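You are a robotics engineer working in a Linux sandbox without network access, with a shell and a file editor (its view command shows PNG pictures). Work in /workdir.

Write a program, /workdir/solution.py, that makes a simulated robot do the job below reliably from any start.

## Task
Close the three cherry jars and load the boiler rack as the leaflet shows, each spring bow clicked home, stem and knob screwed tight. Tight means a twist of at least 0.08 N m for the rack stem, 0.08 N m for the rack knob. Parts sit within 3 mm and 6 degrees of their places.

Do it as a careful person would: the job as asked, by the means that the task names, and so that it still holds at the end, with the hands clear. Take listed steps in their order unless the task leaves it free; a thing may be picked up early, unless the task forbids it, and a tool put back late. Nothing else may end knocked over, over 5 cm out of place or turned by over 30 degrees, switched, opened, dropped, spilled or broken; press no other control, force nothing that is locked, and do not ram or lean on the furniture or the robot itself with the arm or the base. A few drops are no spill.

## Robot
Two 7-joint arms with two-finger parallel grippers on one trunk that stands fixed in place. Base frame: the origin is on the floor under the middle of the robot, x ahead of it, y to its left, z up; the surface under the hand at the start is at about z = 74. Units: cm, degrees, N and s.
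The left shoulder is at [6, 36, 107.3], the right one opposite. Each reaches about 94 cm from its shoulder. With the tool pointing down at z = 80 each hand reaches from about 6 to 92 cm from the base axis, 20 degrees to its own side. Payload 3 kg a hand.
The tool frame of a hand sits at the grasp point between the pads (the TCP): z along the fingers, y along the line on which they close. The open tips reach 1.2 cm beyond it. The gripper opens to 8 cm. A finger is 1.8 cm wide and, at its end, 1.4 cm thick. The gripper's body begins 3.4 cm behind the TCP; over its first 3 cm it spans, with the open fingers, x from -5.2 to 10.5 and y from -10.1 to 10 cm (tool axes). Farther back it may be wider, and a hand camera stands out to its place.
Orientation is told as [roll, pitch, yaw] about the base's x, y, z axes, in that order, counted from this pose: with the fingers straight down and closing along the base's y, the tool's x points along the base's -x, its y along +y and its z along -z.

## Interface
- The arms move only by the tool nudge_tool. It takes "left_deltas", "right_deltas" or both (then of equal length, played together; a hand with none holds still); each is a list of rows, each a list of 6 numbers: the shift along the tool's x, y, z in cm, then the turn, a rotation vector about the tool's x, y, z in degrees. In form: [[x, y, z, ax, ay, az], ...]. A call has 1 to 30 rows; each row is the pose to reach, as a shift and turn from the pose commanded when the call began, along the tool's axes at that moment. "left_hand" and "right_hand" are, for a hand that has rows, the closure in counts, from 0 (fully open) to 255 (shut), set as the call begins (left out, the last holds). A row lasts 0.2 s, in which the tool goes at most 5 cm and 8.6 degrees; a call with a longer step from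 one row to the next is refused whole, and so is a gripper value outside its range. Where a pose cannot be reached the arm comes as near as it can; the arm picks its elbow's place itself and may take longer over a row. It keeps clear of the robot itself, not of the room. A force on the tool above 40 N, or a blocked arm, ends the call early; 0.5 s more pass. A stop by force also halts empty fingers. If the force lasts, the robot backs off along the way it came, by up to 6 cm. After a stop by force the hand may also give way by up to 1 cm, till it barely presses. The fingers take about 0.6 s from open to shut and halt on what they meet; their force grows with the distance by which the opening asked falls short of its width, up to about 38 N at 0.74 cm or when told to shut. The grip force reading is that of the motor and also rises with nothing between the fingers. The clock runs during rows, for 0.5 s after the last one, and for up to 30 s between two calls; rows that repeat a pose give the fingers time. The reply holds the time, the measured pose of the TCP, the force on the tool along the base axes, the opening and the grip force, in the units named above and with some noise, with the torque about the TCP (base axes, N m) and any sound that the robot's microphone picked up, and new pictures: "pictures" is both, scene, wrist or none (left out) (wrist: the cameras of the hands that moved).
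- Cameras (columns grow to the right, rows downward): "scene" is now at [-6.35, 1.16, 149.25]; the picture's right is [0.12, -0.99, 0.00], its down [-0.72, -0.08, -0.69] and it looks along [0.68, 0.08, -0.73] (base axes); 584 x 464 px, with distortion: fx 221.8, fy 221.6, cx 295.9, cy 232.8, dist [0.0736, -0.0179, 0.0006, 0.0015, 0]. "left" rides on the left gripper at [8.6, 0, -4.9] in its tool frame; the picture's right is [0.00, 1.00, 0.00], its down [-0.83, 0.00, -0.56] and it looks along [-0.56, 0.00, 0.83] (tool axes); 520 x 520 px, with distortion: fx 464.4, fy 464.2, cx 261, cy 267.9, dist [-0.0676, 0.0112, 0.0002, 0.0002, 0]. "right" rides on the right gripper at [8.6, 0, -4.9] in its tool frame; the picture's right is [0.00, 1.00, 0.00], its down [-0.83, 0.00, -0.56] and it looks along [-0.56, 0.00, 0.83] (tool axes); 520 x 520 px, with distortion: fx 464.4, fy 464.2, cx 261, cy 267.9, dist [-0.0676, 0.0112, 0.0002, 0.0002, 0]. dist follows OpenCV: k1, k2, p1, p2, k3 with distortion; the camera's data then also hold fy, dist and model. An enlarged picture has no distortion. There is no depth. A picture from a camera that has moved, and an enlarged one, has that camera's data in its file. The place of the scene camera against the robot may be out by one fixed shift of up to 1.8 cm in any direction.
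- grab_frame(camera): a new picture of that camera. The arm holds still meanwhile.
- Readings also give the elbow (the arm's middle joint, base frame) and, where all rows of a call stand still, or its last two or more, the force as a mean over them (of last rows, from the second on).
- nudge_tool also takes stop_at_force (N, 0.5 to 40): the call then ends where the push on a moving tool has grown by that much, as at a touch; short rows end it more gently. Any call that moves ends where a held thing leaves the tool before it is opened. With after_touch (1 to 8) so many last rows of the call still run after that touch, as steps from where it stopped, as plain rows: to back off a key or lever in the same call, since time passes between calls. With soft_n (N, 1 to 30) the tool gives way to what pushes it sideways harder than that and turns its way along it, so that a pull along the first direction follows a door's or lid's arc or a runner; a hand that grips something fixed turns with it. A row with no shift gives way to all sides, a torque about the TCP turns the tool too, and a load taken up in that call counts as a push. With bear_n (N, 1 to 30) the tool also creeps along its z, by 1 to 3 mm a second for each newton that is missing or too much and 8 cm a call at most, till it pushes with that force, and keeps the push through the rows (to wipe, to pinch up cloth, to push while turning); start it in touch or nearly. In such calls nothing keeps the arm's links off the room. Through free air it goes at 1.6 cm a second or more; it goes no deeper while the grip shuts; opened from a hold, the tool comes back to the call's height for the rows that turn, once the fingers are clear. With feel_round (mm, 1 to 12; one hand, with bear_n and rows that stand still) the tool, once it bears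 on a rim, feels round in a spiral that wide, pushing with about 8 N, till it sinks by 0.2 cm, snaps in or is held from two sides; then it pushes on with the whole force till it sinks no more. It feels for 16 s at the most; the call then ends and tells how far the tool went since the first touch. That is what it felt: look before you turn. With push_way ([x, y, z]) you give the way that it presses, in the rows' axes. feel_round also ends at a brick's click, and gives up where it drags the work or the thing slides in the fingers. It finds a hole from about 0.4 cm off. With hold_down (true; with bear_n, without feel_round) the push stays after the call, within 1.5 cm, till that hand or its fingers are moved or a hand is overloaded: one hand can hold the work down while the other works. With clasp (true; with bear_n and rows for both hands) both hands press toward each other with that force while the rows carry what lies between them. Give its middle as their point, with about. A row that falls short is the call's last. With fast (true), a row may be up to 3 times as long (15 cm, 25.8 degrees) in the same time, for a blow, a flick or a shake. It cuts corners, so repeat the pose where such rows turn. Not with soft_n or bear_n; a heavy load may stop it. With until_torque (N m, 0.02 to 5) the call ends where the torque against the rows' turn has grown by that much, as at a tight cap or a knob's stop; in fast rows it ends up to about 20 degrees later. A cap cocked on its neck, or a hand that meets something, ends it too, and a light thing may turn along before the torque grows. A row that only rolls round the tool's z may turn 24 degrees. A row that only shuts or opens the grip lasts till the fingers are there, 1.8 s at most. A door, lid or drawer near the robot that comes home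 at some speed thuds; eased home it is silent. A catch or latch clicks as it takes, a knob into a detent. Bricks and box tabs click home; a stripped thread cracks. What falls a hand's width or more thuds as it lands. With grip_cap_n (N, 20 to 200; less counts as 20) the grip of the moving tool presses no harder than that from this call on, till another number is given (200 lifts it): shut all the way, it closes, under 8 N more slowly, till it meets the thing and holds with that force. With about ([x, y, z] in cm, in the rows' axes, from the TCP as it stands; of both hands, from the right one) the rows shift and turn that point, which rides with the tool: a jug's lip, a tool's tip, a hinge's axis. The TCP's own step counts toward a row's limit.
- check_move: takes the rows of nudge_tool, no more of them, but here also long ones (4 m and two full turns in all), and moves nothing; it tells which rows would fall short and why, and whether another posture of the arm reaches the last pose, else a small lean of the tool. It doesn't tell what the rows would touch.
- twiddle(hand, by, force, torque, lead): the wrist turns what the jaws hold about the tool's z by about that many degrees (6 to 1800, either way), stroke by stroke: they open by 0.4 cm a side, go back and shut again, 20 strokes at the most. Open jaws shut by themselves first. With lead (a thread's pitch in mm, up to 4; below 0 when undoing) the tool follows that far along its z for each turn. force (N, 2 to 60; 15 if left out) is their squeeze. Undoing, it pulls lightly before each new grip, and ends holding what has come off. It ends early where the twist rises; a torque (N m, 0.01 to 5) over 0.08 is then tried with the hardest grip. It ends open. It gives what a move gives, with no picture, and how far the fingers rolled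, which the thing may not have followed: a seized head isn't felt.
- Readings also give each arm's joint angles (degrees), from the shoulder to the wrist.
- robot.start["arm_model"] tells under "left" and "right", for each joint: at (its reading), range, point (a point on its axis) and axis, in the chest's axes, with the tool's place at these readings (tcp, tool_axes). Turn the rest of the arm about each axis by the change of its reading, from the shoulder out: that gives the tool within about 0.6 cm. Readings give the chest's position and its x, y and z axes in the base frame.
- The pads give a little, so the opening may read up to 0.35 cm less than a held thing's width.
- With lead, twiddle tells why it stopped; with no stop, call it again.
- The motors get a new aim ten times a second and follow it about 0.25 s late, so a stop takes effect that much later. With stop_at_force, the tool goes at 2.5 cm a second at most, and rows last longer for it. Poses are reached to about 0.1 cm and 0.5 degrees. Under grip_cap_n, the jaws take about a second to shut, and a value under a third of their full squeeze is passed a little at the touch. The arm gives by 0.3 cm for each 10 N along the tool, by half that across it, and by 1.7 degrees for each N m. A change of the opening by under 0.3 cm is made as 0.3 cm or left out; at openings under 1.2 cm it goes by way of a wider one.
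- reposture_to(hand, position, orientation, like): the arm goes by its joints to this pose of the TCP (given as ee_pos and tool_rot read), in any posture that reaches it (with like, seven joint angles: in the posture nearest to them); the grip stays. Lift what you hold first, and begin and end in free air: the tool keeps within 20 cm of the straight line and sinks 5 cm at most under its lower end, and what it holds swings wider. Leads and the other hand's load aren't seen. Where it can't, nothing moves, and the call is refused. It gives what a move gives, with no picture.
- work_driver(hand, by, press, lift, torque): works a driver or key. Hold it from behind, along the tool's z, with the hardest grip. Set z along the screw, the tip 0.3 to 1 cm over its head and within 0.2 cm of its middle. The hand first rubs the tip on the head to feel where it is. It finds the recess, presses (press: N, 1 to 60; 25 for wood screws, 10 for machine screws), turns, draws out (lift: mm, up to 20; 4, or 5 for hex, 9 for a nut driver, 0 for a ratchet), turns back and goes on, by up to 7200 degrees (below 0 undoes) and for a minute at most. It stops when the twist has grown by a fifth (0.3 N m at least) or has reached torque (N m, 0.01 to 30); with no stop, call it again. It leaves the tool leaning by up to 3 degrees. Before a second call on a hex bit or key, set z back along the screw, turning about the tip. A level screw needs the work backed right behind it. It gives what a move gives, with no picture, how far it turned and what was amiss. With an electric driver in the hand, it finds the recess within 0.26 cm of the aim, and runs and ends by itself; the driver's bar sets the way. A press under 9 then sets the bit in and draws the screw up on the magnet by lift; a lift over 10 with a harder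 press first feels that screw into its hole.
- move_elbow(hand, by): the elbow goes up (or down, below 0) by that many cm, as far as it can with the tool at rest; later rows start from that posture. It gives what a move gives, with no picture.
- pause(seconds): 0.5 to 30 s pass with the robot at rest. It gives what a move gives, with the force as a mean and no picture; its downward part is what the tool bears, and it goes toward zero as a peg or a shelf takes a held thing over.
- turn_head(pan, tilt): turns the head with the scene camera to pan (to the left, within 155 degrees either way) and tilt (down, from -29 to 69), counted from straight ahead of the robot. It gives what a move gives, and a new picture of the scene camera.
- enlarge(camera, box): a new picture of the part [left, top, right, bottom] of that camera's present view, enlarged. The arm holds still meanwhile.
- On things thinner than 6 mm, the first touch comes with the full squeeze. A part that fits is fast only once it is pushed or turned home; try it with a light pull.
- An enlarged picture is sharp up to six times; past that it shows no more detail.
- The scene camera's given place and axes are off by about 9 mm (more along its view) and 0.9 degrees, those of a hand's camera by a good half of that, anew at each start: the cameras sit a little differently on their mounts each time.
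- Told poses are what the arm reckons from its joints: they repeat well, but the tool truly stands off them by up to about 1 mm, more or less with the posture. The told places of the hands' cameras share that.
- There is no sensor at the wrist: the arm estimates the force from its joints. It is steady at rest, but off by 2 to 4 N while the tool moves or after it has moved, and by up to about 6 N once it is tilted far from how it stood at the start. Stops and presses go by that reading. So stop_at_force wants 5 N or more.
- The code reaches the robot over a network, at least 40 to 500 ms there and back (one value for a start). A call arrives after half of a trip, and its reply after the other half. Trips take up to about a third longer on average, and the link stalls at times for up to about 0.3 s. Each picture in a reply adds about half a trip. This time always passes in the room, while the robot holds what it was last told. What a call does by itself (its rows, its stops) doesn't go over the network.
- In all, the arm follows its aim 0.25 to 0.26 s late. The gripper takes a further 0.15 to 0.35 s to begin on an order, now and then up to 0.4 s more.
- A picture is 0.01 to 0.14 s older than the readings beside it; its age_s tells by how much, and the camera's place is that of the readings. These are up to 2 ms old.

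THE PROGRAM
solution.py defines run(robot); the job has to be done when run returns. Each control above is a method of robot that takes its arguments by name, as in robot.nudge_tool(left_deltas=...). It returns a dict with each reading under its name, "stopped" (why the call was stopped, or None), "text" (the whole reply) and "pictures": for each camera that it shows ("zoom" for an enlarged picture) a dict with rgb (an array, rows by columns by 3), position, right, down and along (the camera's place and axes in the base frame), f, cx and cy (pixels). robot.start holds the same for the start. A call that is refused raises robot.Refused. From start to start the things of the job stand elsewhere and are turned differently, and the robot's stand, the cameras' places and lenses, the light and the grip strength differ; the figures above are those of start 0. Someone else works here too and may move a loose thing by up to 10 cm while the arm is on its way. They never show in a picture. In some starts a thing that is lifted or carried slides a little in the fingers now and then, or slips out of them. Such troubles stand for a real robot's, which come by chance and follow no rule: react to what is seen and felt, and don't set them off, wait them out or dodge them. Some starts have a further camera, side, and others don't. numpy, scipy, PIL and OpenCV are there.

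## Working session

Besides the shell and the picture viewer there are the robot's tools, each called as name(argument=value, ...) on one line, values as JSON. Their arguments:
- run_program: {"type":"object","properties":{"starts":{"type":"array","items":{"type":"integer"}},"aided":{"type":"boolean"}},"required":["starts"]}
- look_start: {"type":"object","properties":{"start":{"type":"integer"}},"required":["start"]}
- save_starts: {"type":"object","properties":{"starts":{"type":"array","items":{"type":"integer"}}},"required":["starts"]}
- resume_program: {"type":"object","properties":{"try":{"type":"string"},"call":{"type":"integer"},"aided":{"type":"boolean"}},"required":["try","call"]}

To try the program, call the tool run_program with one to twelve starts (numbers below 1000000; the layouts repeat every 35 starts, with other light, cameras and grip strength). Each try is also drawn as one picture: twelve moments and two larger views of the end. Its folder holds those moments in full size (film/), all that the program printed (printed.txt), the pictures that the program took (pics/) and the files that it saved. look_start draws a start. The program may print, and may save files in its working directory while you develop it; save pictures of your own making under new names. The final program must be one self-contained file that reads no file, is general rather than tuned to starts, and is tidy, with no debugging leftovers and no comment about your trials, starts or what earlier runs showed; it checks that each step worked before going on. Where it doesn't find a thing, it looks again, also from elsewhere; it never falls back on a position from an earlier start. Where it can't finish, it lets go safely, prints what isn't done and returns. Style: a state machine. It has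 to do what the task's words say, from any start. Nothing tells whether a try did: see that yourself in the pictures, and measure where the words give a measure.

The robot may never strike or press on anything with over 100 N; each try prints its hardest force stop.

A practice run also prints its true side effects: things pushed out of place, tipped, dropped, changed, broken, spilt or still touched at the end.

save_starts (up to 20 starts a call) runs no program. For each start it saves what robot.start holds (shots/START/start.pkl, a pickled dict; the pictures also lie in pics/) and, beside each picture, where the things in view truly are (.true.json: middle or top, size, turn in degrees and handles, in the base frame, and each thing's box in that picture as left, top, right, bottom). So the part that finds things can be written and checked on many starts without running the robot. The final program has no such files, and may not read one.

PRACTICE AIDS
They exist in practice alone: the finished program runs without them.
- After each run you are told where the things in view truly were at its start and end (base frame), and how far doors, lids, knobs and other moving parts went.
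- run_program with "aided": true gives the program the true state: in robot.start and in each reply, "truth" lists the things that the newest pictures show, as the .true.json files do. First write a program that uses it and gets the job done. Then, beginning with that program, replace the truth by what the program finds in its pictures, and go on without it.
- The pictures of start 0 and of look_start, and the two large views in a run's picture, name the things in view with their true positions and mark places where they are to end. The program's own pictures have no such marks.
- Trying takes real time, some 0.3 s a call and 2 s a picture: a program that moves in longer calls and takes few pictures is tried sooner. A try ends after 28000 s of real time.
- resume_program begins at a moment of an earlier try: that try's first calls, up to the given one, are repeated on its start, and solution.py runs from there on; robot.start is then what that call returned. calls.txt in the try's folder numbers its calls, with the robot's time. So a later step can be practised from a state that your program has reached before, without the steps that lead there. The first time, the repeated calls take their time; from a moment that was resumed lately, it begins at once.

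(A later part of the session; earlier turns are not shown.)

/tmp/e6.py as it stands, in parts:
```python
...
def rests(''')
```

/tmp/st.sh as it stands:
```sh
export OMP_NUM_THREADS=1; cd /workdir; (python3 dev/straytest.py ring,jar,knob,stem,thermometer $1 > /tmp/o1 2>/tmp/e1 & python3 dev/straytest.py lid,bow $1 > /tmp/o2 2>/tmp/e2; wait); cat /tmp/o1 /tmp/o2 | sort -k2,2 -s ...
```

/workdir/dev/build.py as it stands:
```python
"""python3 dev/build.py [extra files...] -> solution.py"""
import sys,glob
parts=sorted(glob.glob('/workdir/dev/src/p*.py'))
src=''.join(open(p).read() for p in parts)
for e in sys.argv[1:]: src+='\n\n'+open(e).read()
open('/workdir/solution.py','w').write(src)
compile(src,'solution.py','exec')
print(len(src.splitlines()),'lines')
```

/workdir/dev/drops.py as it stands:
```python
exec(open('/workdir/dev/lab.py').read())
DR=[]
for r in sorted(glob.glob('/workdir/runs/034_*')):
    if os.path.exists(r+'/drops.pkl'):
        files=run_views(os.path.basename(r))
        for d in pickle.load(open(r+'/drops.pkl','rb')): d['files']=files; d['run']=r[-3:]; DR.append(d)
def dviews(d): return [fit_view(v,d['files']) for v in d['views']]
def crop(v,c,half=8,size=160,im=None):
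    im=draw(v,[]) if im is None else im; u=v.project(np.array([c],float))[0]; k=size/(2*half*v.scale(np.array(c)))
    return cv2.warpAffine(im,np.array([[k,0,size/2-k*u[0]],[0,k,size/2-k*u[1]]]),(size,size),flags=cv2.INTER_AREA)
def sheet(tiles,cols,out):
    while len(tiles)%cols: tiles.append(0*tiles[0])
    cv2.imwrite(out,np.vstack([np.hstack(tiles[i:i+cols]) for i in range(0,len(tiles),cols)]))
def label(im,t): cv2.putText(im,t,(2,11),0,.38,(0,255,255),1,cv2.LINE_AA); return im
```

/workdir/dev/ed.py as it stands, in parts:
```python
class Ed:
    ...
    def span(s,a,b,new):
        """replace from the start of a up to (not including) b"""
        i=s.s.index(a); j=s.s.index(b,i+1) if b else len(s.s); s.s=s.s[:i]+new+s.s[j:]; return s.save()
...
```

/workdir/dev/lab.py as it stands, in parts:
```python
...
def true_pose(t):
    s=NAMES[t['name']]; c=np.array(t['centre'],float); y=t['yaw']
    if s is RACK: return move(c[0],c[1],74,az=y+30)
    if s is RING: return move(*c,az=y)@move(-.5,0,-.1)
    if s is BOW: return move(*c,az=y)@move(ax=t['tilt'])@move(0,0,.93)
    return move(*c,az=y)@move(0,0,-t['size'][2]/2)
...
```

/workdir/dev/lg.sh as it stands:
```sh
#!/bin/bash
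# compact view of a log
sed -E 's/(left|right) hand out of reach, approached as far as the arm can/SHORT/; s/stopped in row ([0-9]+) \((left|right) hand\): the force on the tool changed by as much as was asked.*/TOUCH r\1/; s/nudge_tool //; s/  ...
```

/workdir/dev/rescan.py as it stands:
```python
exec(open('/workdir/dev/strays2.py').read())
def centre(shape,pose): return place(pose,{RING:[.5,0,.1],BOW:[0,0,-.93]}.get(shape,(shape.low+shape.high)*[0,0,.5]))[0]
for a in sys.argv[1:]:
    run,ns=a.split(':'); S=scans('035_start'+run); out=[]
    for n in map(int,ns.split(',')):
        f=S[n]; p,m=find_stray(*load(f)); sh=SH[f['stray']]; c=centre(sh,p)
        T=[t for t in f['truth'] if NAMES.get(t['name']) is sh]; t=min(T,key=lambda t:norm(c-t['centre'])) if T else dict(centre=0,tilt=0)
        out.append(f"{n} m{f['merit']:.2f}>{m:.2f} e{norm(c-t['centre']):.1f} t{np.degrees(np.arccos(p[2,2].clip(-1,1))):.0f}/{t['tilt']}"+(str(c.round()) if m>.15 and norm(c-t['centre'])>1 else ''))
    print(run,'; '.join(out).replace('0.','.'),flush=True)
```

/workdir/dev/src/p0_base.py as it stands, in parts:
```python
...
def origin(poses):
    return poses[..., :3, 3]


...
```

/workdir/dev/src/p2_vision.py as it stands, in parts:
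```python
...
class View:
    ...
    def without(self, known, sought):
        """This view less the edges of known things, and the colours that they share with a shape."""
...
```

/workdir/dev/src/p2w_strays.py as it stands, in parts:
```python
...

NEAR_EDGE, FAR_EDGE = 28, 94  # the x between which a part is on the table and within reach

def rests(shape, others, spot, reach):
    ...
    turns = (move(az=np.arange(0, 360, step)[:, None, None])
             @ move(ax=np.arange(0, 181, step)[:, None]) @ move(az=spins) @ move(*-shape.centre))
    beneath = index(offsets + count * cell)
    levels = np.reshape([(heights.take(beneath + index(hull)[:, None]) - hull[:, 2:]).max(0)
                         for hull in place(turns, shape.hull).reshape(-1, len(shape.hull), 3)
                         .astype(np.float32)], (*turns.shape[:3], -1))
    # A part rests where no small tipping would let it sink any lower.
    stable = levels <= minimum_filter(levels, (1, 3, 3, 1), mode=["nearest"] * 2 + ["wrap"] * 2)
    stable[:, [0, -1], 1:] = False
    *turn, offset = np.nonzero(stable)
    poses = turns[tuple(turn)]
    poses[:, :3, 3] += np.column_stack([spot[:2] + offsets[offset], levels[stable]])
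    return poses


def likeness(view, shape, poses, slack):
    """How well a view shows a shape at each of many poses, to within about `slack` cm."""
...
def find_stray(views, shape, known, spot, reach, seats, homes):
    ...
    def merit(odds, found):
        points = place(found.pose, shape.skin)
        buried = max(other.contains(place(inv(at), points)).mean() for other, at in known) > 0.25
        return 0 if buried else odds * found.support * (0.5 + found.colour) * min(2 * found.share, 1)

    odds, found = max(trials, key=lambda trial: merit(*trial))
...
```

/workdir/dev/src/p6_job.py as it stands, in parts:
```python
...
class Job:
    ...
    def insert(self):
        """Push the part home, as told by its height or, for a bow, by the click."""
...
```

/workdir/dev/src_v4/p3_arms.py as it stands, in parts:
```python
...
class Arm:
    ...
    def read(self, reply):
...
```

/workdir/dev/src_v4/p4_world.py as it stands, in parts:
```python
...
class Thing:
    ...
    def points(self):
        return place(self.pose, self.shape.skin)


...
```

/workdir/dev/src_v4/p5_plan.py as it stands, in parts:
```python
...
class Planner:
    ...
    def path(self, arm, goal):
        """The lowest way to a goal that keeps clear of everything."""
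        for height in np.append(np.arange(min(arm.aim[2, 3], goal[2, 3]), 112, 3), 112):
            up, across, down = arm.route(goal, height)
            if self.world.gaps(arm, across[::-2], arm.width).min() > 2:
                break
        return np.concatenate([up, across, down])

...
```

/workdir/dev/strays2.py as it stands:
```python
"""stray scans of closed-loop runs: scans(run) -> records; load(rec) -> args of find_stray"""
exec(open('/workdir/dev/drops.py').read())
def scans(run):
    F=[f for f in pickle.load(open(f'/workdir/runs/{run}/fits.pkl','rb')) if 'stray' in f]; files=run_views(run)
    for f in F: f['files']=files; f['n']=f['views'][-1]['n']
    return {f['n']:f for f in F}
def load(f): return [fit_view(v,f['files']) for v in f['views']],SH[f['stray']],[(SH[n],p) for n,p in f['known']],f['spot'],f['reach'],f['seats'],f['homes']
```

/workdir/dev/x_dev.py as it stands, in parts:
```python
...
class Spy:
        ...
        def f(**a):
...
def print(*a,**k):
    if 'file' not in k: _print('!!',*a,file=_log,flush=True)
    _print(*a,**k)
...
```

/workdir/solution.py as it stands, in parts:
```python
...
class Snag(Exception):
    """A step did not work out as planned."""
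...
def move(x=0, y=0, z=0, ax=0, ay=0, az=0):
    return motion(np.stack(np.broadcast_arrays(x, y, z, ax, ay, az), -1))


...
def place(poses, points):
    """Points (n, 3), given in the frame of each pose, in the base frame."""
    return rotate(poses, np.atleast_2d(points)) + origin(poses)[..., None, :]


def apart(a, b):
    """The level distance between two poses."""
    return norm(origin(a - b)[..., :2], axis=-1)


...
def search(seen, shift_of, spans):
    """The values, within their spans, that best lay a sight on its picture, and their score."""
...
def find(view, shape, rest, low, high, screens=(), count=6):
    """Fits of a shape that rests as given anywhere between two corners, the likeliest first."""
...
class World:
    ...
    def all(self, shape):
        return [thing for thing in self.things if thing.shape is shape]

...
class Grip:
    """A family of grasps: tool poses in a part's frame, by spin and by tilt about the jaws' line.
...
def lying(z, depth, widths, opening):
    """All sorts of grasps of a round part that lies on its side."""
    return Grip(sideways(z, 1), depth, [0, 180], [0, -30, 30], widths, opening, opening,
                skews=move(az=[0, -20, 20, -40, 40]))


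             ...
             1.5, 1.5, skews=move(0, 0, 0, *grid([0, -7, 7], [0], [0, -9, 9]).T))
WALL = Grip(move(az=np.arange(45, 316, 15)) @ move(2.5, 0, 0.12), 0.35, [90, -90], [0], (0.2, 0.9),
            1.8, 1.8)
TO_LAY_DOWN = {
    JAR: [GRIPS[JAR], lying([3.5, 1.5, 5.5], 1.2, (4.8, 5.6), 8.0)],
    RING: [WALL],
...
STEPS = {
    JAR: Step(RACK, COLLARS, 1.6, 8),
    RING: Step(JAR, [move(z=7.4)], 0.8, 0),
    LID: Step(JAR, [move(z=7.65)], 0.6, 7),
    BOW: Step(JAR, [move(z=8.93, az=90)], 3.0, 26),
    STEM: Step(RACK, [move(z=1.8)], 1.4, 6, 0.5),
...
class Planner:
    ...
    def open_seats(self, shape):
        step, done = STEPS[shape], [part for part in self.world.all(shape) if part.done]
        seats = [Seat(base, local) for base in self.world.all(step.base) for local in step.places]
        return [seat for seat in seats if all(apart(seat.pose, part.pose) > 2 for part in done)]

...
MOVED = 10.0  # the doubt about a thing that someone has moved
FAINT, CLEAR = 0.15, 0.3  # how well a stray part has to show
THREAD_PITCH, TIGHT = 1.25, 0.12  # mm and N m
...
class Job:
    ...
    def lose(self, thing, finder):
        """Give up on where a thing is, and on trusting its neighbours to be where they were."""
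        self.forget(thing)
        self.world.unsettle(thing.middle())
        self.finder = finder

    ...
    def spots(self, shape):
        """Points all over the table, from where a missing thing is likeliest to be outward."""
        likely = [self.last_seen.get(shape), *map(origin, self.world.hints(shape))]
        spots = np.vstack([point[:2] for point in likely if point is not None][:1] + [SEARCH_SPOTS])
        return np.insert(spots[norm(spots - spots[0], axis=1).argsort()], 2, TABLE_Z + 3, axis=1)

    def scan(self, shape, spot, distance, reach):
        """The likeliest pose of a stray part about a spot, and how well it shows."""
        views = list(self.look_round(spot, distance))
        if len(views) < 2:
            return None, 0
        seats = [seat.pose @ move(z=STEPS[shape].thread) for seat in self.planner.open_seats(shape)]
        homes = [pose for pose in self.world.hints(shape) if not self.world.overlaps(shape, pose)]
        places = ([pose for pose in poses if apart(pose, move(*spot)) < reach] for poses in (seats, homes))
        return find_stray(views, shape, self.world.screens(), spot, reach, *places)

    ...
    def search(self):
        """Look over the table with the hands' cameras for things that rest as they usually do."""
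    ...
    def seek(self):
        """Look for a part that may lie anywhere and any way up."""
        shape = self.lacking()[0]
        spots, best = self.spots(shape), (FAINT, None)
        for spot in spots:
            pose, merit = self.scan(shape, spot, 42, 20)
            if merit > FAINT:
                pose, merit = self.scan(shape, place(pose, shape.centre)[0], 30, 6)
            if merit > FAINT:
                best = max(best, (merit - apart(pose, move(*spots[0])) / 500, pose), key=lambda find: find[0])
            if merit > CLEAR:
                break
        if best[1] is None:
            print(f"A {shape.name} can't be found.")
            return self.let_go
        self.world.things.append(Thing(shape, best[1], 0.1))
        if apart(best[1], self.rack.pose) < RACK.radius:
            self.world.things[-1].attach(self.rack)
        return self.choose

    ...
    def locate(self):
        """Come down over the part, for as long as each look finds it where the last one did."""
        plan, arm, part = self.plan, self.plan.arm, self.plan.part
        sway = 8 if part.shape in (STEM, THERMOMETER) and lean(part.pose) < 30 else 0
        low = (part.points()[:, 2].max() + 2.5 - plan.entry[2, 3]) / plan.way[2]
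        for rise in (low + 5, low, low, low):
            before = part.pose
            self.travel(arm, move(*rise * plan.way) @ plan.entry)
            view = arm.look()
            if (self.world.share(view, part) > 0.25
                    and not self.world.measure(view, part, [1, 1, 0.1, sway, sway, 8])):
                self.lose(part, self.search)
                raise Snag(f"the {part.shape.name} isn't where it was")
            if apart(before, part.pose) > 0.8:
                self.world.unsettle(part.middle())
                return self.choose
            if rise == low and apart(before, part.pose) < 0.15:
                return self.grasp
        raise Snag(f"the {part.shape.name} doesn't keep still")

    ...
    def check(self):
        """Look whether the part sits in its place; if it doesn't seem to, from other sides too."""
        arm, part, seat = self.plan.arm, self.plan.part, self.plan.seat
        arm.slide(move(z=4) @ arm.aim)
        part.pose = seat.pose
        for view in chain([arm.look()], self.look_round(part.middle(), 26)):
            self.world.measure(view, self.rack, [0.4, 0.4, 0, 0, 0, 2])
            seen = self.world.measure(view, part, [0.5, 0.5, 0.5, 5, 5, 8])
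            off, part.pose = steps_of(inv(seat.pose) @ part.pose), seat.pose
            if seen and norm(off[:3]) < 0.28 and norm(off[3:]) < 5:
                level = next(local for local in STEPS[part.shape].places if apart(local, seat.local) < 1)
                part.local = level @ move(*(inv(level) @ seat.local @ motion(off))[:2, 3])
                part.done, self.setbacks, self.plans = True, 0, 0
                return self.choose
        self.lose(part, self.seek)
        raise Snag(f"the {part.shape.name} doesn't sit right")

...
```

```bash
cd /workdir; cat > /tmp/t1.py <<'E'
exec(open('/workdir/dev/strays2.py').read())
S=scans('035_start146'); f=S[1084]; views,shape,known,spot,reach,seats,homes=load(f)
t=[t for t in f['truth'] if t['name']=='rack stem'][0]; print(t['centre'],t['tilt'],spot,reach)
tp=true_pose(t)
bare=[v.without(known,shape) for v in views]
R=rests(shape,known,spot,reach); print(len(R))
d=norm(origin(R-tp),axis=1)+5*norm(R[:,:3,2]-tp[:3,2],axis=1); i=d.argsort()[:5]; print(d[i],origin(R[i]),R[i,2,2])
for slack in (.4,.3):
    sc=np.mean([likeness(v,shape,R,slack) for v in bare],axis=0); print(slack,sc[i],(sc>sc[i].max()).sum(),sc.max(),np.mean([likeness(v,shape,tp[None],slack) for v in bare]))
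    j=sc.argsort()[::-1][:3]; print(origin(R[j]),R[j,2,2])
E
python3 /tmp/t1.py
```

```text
[36.1, 0.1, 81.1] 0 [36.02  0.04 77.  ] 20
67795
[8.01 8.02 8.02 8.02 8.02] [[36.08  0.09 74.94]
 [36.19  0.09 74.94]
 [36.08  0.21 74.94]
 [36.08 -0.02 74.94]
 [35.96  0.09 74.94]] [0. 0. 0. 0. 0.]
0.4 [0.06 0.   0.11 0.1  0.09] 21042 0.41956138948643856 0.5875713932016154
[[ 28.02  24.34  74.94]
 [ 26.97 -10.94  74.94]
 [ 28.02  23.54  74.94]] [0. 0. 0.]
0.3 [0.06 0.01 0.1  0.09 0.09] 21210 0.36992504258705683 0.6545764297846915
[[28.02 24.34 74.94]
 [28.02 23.54 74.94]
 [28.02 10.13 74.94]] [0. 0. 0.]
```

```bash
cd /workdir; cat > /tmp/e.py <<'E'
import sys; sys.path.insert(0,'/workdir/dev'); from ed import Ed
Ed('p2w').rep("""    stable[:, [0, -1], 1:] = False
""","""    stable[:, [0, -1]] = False
    stable[:None if shape.period else 1, [0, -1], 0] = True  # upright or upside down, once each
""").rep("""        return 0 if buried else odds * found.support * (0.5 + found.colour) * min(2 * found.share, 1)
""","""        if buried or not NEAR_EDGE < points[:, 0].mean() < FAR_EDGE:
            return 0
        return odds * found.support * (0.5 + found.colour) * min(2 * found.share, 1)
""").rep("NEAR_EDGE, FAR_EDGE = 28, 94","NEAR_EDGE, FAR_EDGE = 28.5, 94")
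E
python3 /tmp/e.py; python3 /tmp/t1.py; python3 dev/rescan.py 146:1084; time bash /tmp/st.sh
```

```text
[36.1, 0.1, 81.1] 0 [36.02  0.04 77.  ] 20
67541
[0.1  0.72 0.74 0.87 0.88] [[36.02  0.04 74.  ]
 [36.82  0.04 74.  ]
 [36.02  0.84 74.  ]
 [36.02 -0.76 74.  ]
 [35.22  0.04 74.  ]] [1. 1. 1. 1. 1.]
0.4 [0.59 0.42 0.3  0.14 0.37] 0 0.5850575963423804 0.5875713932016154
[[36.02  0.04 74.  ]
 [36.02  0.04 88.2 ]
 [36.82  0.04 74.  ]] [ 1. -1.  1.]
0.3 [0.65 0.4  0.23 0.08 0.34] 0 0.6523751446766118 0.6545764297846915
[[36.02  0.04 74.  ]
 [36.02  0.04 88.2 ]
 [36.82  0.04 74.  ]] [ 1. -1.  1.]
146 1084 m.27>.88 e.0 t0/0
5 bow m.36;6 bow m.43;7 bow m.41;16 bow m.81;17 bow m.35;18 bow m.73;26 bow m.42;27 bow m.66;36 bow m.59;37 bow m.57;44 bow m.76;45 bow m.43;46 bow m.32;53 bow m.27;54 bow m.80;22 jar m.38;31 jar m.77;49 jar m.46;9 knob m.84;20 knob m.55;29 knob m.75;39 knob m.81;47 knob m.83;55 knob m1.08;2 lid m.59;3 lid BAD e.50,143 m.38;4 lid BAD e.38,12 m.38;13 lid m.48;14 lid m.46;15 lid BAD e9.78,0 m.45;24 lid m.45;25 lid BAD e4.30,1 m.27;34 lid m.39;35 lid BAD e.30,150 m.30;41 lid m.87;42 lid m.34;43 lid m.50;51 lid BAD e.19,160 m.49;52 lid m.41;0 ring m1.27;1 ring m.58;11 ring m.63;12 ring m.97;23 ring m.62;32 ring m.77;33 ring m.60;50 ring m1.23;8 stem m.26;19 stem BAD e.49,-1 m.69;28 stem BAD e5.58,-69 m.15;38 stem BAD e1.00,8 m.23;10 therm m.75;21 therm m.52;30 therm m.61;40 therm m.38;48 therm m.68;56 therm m.54
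real	7m33.381s
user	13m18.082s
sys	0m5.995s
```

```bash
cd /workdir; dev/lg.sh runs/035_start155/log.txt | grep -E "DROP|STRAY|PLAN|!!|GAVE|TOUCH|force" | grep -n "" | sed -n 1,75p | grep -vE "m=\.(0|1[0-4])" | cut -c1-170
```

```text
1: PLAN bow at [42.37 -28.82 74.6] left cost=5.5 tilt=0 roll=57 i=27 DETOUR
2: [70] left p=[35.01, -16.1, 75.62] F=[-.2, -1.0, .3] w=.42 TOUCH r7
3: [87] STRAY bow spot=[36. -16.] r=20 m=.82 at=[35.72 -15.59 74.44] up=.00 err=[-.01 .06 -.16] dyaw=.2 tilt=89.9/90 (18s)
4: [95] STRAY bow spot=[36. -16.] r=6 m=.79 at=[35.73 -15.57 74.54] up=.00 err=[-0. .09 -.06] dyaw=-.1 tilt=89.9/90 (6s)
5: PLAN bow at [83.17 -28.91 74.6] right cost=5.4 tilt=0 roll=22 i=54 DETOUR
6: [112] right p=[44.75, 23.41, 75.8] F=[-1.8, -1.1, 1.2] w=.1 TOUCH r7
7: [127] STRAY bow spot=[48. 24.] r=20 m=.83 at=[47.94 24.35 74.45] up=.00 err=[-.06 -.08 -.15] dyaw=-.2 tilt=9.0/90 (13s)
8: [135] STRAY bow spot=[48. 24.] r=6 m=.90 at=[47.95 24.38 74.54] up=-.00 err=[-.06 -.05 -.06] dyaw=-.4 tilt=89.9/90 (8s)
9: PLAN jar at [68.13 48.77 74.] left cost=.3 tilt=0 roll=123 i=6 
10: [153] left p=[59.05, 1.84, 8.91] F=[.8, -1.2, -3.2] w=5.38 TOUCH r16
11: PLAN jar at [75.55 29.97 74.] left cost=.4 tilt=0 roll=-70 i=16 
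12: [175] left p=[55.86, 1.83, 8.93] F=[.2, -1.7, -3.9] w=5.31 TOUCH r15
13: PLAN jar at [77.5 2.39 74.] left cost=.9 tilt=0 roll=72 i=1 
14: DROP jar u=.33 from [74.25 14.76 84.96]
15:!! carry: dropped on purpose
16: [205] STRAY jar spot=[73. 13.] r=20 m=.70 at=[74.12 14.23 73.9] up=1.00 err=[-.08 -.08 -.1] tilt=.1/0 (19s)
17: [213] STRAY jar spot=[74. 14.] r=6 m=.65 at=[74.14 14.23 73.94] up=1.00 err=[-.06 -.07 -.06] tilt=.1/0 (5s)
18: PLAN jar at [74.14 14.23 73.94] left cost=.9 tilt=0 roll=-111 i=17 
19: [230] left p=[65.29, 3.5, 8.88] F=[-1.0, -1.6, -3.0] w=5.34 TOUCH r16
20: PLAN ring at [52.26 -11.72 76.4] left cost=2.7 tilt=0 roll=-87 i=0 
21: PLAN ring at [52.08 -2.24 76.4] left cost=3.0 tilt=0 roll=-83 i=0 
22: DROP ring u=.57 from [6.88 -5.16 85.97]
23:!! carry: dropped on purpose
24: [283] STRAY ring spot=[62. -2.] r=20 m=.94 at=[6.88 -5.28 75.2] up=1.00 err=[-0. .02 .01] dyaw=-.1 tilt=1.0/0 (18s)
25: [290] STRAY ring spot=[61. -6.] r=6 m=1.02 at=[6.91 -5.28 75.19] up=1.00 err=[.03 .02 -0.] dyaw=-.1 tilt=.6/0 (7s)
26: PLAN ring at [51.9 -28.74 76.4] left cost=3.9 tilt=0 roll=-79 i=0 
27:!! No hand can get a ring to its place.
28: GAVE UP ring [([55.5, 1.4, 82.7], 0), ([6.9, -5.8, 75.3], 0), ([65.9, 3.3, 82.7], 0)]
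29: PLAN lid at [6.63 -11.93 76.4] left cost=1.5 tilt=0 roll=-35 i=4 
30: [336] left p=[59.15, 1.74, 84.14] F=[-.3, -1.7, -.7] w=5.7 TOUCH r11
31: PLAN lid at [6.42 -2.42 76.4] left cost=1.5 tilt=0 roll=46 i=21 
32: DROP lid u=1.00 from [65.42 3.49 87.26]
33:!! carry: dropped on purpose
34: [366] STRAY lid spot=[65. 3.] r=20 m=.16 at=[66.28 3.94 83.57] up=.94 err=[1.06 .53 .74] tilt=19.6/0 (13s)
35: [373] STRAY lid spot=[66. 4.] r=6 m=.15 at=[65.84 3.53 83.46] up=.99 err=[.39 -.02 .66] tilt=6.4/0 (7s)
36: [380] STRAY lid spot=[62. 14.] r=20 m=.15 at=[65.24 3.66 83.9] up=.93 err=[-.13 -.05 1.06] tilt=21.0/0 (17s)
37: [387] STRAY lid spot=[65. 3.] r=6 m=.17 at=[65.61 3.51 83.55] up=.97 err=[.11 -.1 .73] tilt=14.3/0 (9s)
38: [396] STRAY lid spot=[62. -14.] r=20 m=.23 at=[66.19 3.53 83.18] up=.96 err=[.69 .15 .35] tilt=15.6/0 (17s)
39: [404] STRAY lid spot=[66. 4.] r=6 m=.26 at=[65.68 3.45 83.57] up=.89 err=[0. -.06 .71] tilt=27.0/0 (7s)
40: [416] STRAY lid spot=[84. 14.] r=20 m=.26 at=[89.64 1.29 77.6] up=.04 err=[23.65 6.82 -5.78] tilt=88.0/0 (12s)
41: [425] STRAY lid spot=[89. 10.] r=6 m=.26 at=[90. 1.03 77.7] up=.02 err=[24. 6.54 -5.68] tilt=88.7/0 (6s)
42: [435] STRAY lid spot=[84. -14.] r=20 m=.25 at=[87.06 -9.42 79.19] up=-.64 err=[22. -13.25 -4.59] tilt=5.5/0 (12s)
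43: [444] STRAY lid spot=[87. -10.] r=6 m=.25 at=[87.39 -1.12 79.05] up=-.36 err=[22.55 -13.69 -4.56] tilt=69.1/0 (6s)
45: [459] STRAY lid spot=[40. -14.] r=20 m=.15 at=[51.98 -11.76 76.64] up=-.98 err=[-8.21 17.3 -.95] tilt=11.8/0 (9s)
47: [478] STRAY lid spot=[84. 42.] r=20 m=.18 at=[67.06 33.52 77.29] up=.01 err=[8.45 22.83 -6.11] tilt=89.6/0 (9s)
48: [485] STRAY lid spot=[68. 34.] r=6 m=.15 at=[69.13 34.11 76.68] up=.36 err=[9.37 23.31 -6.5] tilt=68.8/0 (6s)
51: [512] STRAY lid spot=[84. -42.] r=20 m=.16 at=[101.49 -32.63 82.63] up=.79 err=[41.56 -3.63 6.11] tilt=37.5/0 (9s)
52: [519] STRAY lid spot=[102. -33.] r=6 m=.23 at=[105.02 -34. 8.49] up=.77 err=[45.1 -5. 3.96] tilt=39.3/0 (5s)
54: PLAN ring at [6.81 -5.39 75.19] right cost=45.4 tilt=21 roll=-2 i=1 
55: [534] right p=[61.17, -9.12, 77.73] F=[-.1, 1.9, .2] w=3.04 TOUCH r3
56:!! grasp: the fingers ran into something short of the ring
57: [550] STRAY ring spot=[61. -6.] r=20 m=1.03 at=[6.9 -5.26 75.17] up=1.00 err=[.02 .04 -.02] dyaw=-.3 tilt=1.2/0 (13s)
58: [558] STRAY ring spot=[61. -6.] r=6 m=1.05 at=[6.91 -5.29 75.2] up=1.00 err=[.02 .01 0.] dyaw=-.2 tilt=.4/0 (5s)
59:!! No hand can get a ring to its place.
60: GAVE UP ring [([55.5, 1.4, 82.7], 0), ([6.9, -5.8, 75.3], 0), ([65.9, 3.3, 82.7], 0)]
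61: PLAN lid at [65.75 2.98 83.57] left cost=3.3 tilt=18 roll=84 i=5 
62:!! locate: the lid isn't where it was
63: [621] STRAY lid spot=[65. 3.] r=20 m=.25 at=[66.16 4.03 83.46] up=.93 err=[.9 .69 .62] tilt=21.0/0 (10s)
64: [629] STRAY lid spot=[66. 4.] r=6 m=.15 at=[66.13 3.62 83.69] up=.92 err=[.96 .16 .84] tilt=23.0/0 (5s)
65: [636] STRAY lid spot=[62. 14.] r=20 m=.16 at=[65.28 3.66 83.81] up=.95 err=[-.1 -.03 .98] tilt=18.8/0 (9s)
66: [643] STRAY lid spot=[65. 3.] r=6 m=.16 at=[65.51 3.46 83.51] up=.97 err=[-.03 -.09 .69] tilt=14.3/0 (6s)
67: [653] STRAY lid spot=[62. -14.] r=20 m=.24 at=[64.78 4. 84.06] up=.95 err=[-.59 .69 1.23] tilt=18.9/0 (12s)
68: [661] STRAY lid spot=[65. 4.] r=6 m=.20 at=[65.85 4.15 83.51] up=.92 err=[.55 .86 .67] tilt=22.4/0 (5s)
69: [672] STRAY lid spot=[84. 14.] r=20 m=.27 at=[89.66 1.09 77.34] up=-.00 err=[23.66 6.59 -6.06] tilt=89.8/0 (11s)
70: [681] STRAY lid spot=[89. 10.] r=6 m=.27 at=[89.99 1.03 77.67] up=.00 err=[23.99 6.54 -5.73] tilt=89.7/0 (5s)
71: [691] STRAY lid spot=[84. -14.] r=20 m=.26 at=[86.99 -9.45 79.37] up=-.70 err=[21.89 -13.26 -4.45] tilt=45.7/0 (11s)
72: [700] STRAY lid spot=[87. -10.] r=6 m=.26 at=[87.56 -1.02 78.9] up=-.27 err=[22.74 -13.54 -4.66] tilt=74.6/0 (5s)
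75: [725] STRAY lid spot=[62. 42.] r=20 m=.15 at=[66.61 36.32 77.04] up=.16 err=[7.99 25.61 -6.27] tilt=81.0/0 (7s)
```

```bash
cd /workdir; cat dev/strayplan.py; cat dev/w.py; grep -n "ring" runs/035_start1{49,52,46,40}/log.txt | grep -E "PLAN|DROP|STRAY" | cut -c1-170 | head -40
```

```text
"""plans for the strays of runs/034"""
exec(open('/workdir/dev/straytest.py').read().split("if __name__")[0])
exec(open('/workdir/dev/plansim.py').read().split("if __name__")[0].split('\n',1)[1])
def name(grip): return 'G' if grip in GRIPS.values() else 'H' if grip in TO_HAND_OVER.values() else 'low' if grip is LOW_TAB else 'wall' if grip is WALL else 'pinch' if grip is PINCH else 'lying'
def one(i):
    d,W,sh=setup(i); r=[s for s in SURVEYS if int(s.split('start')[1])%35==int(os.path.basename(os.path.dirname(os.path.dirname(next(iter(d['files'].values()))))).split('start')[1])%35][0]
    _,P=world_of(r); P.world=W; part=Thing(sh,tidied(sh,FOUND[i]),.1); W.things.append(part); out=[]; t0=time.time()
    if not P.open_seats(sh): 
        if sh is KNOB: W.things.append(Thing(STEM,W.all(RACK)[0].pose@move(z=1.8),.1))
        else: return 'no seat'
    at=origin(part.pose).round(1); up=part.pose[2,2]
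    for k in range(3):
        plan=P.plan([part])
        out.append(f'{name(plan.grip)}{plan.arm.name[0]}{plan.cost:.0f}'+('E' if np.isfinite(plan.cost) and plan.engaged() else ''))
        if np.isinf(plan.cost): break
        if plan.then:
            part.carrier,part.local=plan.arm,inv(plan.grasp)
            try: m,tk=P.meeting(plan); out.append('meet%.1f'%sum(W.effort(e.arm,(m@e.grasp)[None],8)[0] for e in (plan,tk)))
            except Snag: out.append('NOMEET')
            break
        if plan.seat.base: break
        part.pose=plan.seat.pose
    return f'{sh.name[:5]} z{at[2]-74:.1f} up{up:.1f} '+' '.join(out)
if __name__=='__main__':
    for i in sorted(FOUND)[int(sys.argv[1])::2] if len(sys.argv)<3 else map(int,sys.argv[2:]): print(i,one(i),flush=True)
import pickle,sys
C=pickle.load(open(f'/workdir/runs/{sys.argv[1]}/calls.pkl','rb'))['calls']; a,b=int(sys.argv[2]),int(sys.argv[3]); h=sys.argv[4]
for n,k,s,r in C:
    if a<=n<=b: print(n,k[:5],s,r[h+'_ee_pos'],r[h+'_tool_rot'],'F',r[h+'_ft_force'],'w',r[h+'_width'],r[h+'_finger_force'])
runs/035_start149/log.txt:112:   PLAN ring at [ 64.65 -14.13  76.4 ] left cost=3.1 tilt=0 roll=-88 i=0 
runs/035_start149/log.txt:130:   PLAN ring at [ 65.88 -31.11  76.4 ] right cost=3.8 tilt=0 roll=134 i=0 
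runs/035_start149/log.txt:148:   PLAN ring at [ 65.27 -22.61  76.4 ] right cost=3.7 tilt=0 roll=126 i=0 
runs/035_start152/log.txt:172:   PLAN ring at [ 59.82 -22.24  76.4 ] left cost=3.1 tilt=0 roll=-86 i=0 
runs/035_start152/log.txt:178:   DROP ring u=0.47 from [ 62.96 -12.97  84.11]
runs/035_start152/log.txt:191:   [301] STRAY ring spot=[64. -3.] r=20 m=1.19 at=[ 63.44 -11.14  73.95] up=1.00 err=[-0.04 -0.01 -0.05] dyaw=0.1 tilt=0.1/0 (16s)
runs/035_start152/log.txt:192:   [311] STRAY ring spot=[ 63. -11.] r=6 m=1.24 at=[ 63.44 -11.13  74.03] up=1.00 err=[-0.03  0.    0.03] dyaw=-0.1 tilt=0.3/0 (5s)
runs/035_start152/log.txt:194:   PLAN ring at [ 59.79 -30.74  76.4 ] right cost=4.2 tilt=10 roll=131 i=0 
runs/035_start152/log.txt:212:   PLAN ring at [ 59.71 -39.26  76.4 ] right cost=4.2 tilt=10 roll=137 i=0 
runs/035_start152/log.txt:218:   DROP ring u=0.96 from [69.86  3.63 86.99]
runs/035_start152/log.txt:233:   [363] STRAY ring spot=[69.  6.] r=20 m=0.66 at=[69.36  5.54 83.02] up=0.99 err=[ 0.02 -0.07 -0.05] dyaw=-0.3 tilt=7.7/9 (13s)
runs/035_start152/log.txt:234:   [371] STRAY ring spot=[69.  6.] r=6 m=0.85 at=[69.33  5.58 83.04] up=0.99 err=[-0.01 -0.03 -0.03] dyaw=-0.5 tilt=9.6/9 (8s)
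runs/035_start152/log.txt:236:   PLAN ring at [69.33  5.58 83.04] right cost=3.8 tilt=10 roll=10 i=0 
runs/035_start152/log.txt:254:   PLAN ring at [ 63.43 -11.17  74.03] right cost=7.2 tilt=0 roll=130 i=0 
runs/035_start152/log.txt:263:   PLAN ring at [ 63.4  -11.09  73.98] right cost=7.1 tilt=0 roll=130 i=0 
runs/035_start146/log.txt:93:   PLAN ring at [ 59.3  -20.43  76.4 ] left cost=2.9 tilt=0 roll=-86 i=0 
runs/035_start146/log.txt:111:   PLAN ring at [ 59.32 -11.95  76.4 ] left cost=2.9 tilt=0 roll=-90 i=0 
runs/035_start146/log.txt:129:   PLAN ring at [59.32 -3.45 76.4 ] right cost=3.8 tilt=0 roll=101 i=0 
runs/035_start146/log.txt:136:   DROP ring u=1.05 from [48.63 25.04 87.16]
runs/035_start146/log.txt:146:   [184] STRAY ring spot=[48. 25.] r=20 m=0.63 at=[48.7  25.08 82.7 ] up=1.00 err=[ 0.12 -0.09  0.09] dyaw=0.1 tilt=1.6/0 (16s)
runs/035_start146/log.txt:147:   [192] STRAY ring spot=[48. 25.] r=6 m=0.91 at=[48.7  25.07 82.67] up=1.00 err=[ 0.12 -0.11  0.06] dyaw=0.3 tilt=1.1/0 (8s)
runs/035_start146/log.txt:149:   PLAN ring at [48.7  25.07 82.67] right cost=2.6 tilt=1 roll=35 i=0 
runs/035_start140/log.txt:146:   PLAN ring at [ 47.74 -23.53  76.4 ] left cost=2.9 tilt=0 roll=-82 i=0 
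runs/035_start140/log.txt:165:   PLAN ring at [ 48.48 -15.02  76.4 ] left cost=2.8 tilt=0 roll=-87 i=0 
runs/035_start140/log.txt:183:   PLAN ring at [ 47.01 -31.99  76.4 ] left cost=3.3 tilt=0 roll=-78 i=0 
```

```bash
cd /workdir; cat > /tmp/e.py <<'E'
import sys; sys.path.insert(0,'/workdir/dev'); from ed import Ed
Ed('p6').span("""        spots, best = self.spots(shape), (FAINT, None)
""","""        if best[1] is None:
""","""        spots, best = self.spots(shape), (0, None)
        for spot in spots:
            pose, merit = self.scan(shape, spot, 42, 20)
            if merit > FAINT:
                pose, merit = self.scan(shape, place(pose, shape.centre)[0], 30, 6)
            if merit > FAINT:
                merit -= min(apart(pose, move(*spots[0])), 12) / 100
                best = max(best, (merit, pose), key=lambda find: find[0])
            # The more has gone wrong, the clearer a find has to be to end the search.
            if best[0] > FAINT + self.setbacks / 30:
                break
""").rep("FAINT, CLEAR = 0.15, 0.3  # how well a stray part has to show","FAINT = 0.15  # how well a stray part has to show at least"
).rep("""        seats = [seat.pose @ move(z=STEPS[shape].thread) for seat in self.planner.open_seats(shape)]
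""","""        seats = [seat.pose @ move(z=STEPS[shape].thread) for seat in self.planner.open_seats(shape)
                 if all(apart(seat.pose, tool) > 0.3 for tool in self.planner.failed)]
""").rep("""                self.lose(part, self.search)
                raise Snag(f"the {part.shape.name} isn't where it was")
""","""                self.lose(part, self.seek if self.setbacks else self.search)
                raise Snag(f"the {part.shape.name} isn't where it was")
""").rep("""                part.done, self.setbacks, self.plans = True, 0, 0
""","""                part.done, self.setbacks, self.plans, self.planner.failed = True, 0, 0, []
""")
Ed('p5').rep("lying([3.5, 1.5, 5.5], 1.2, (4.8, 5.6), 8.0)","lying([3.5, 1.5, 5.5], 1.2, (4.8, 7.2), 8.0)"
).rep("""WALL = Grip(move(az=np.arange(45, 316, 15)) @ move(2.5, 0, 0.12), 0.35, [90, -90], [0], (0.2, 0.9),
            1.8, 1.8)""","""WALL = Grip(move(az=np.arange(45, 316, 15)) @ move(2.5, 0, 0.12), 0.3, [90, -90],
            [0, -15, 15, -30, 30], (0.2, 0.9), 1.8, 1.8)""")
E
python3 /tmp/e.py; python3 dev/build.py dev/x_dev.py; python3 -c "
import ast;ast.parse(open('solution.py').read())"
```

```text
2170 lines
```

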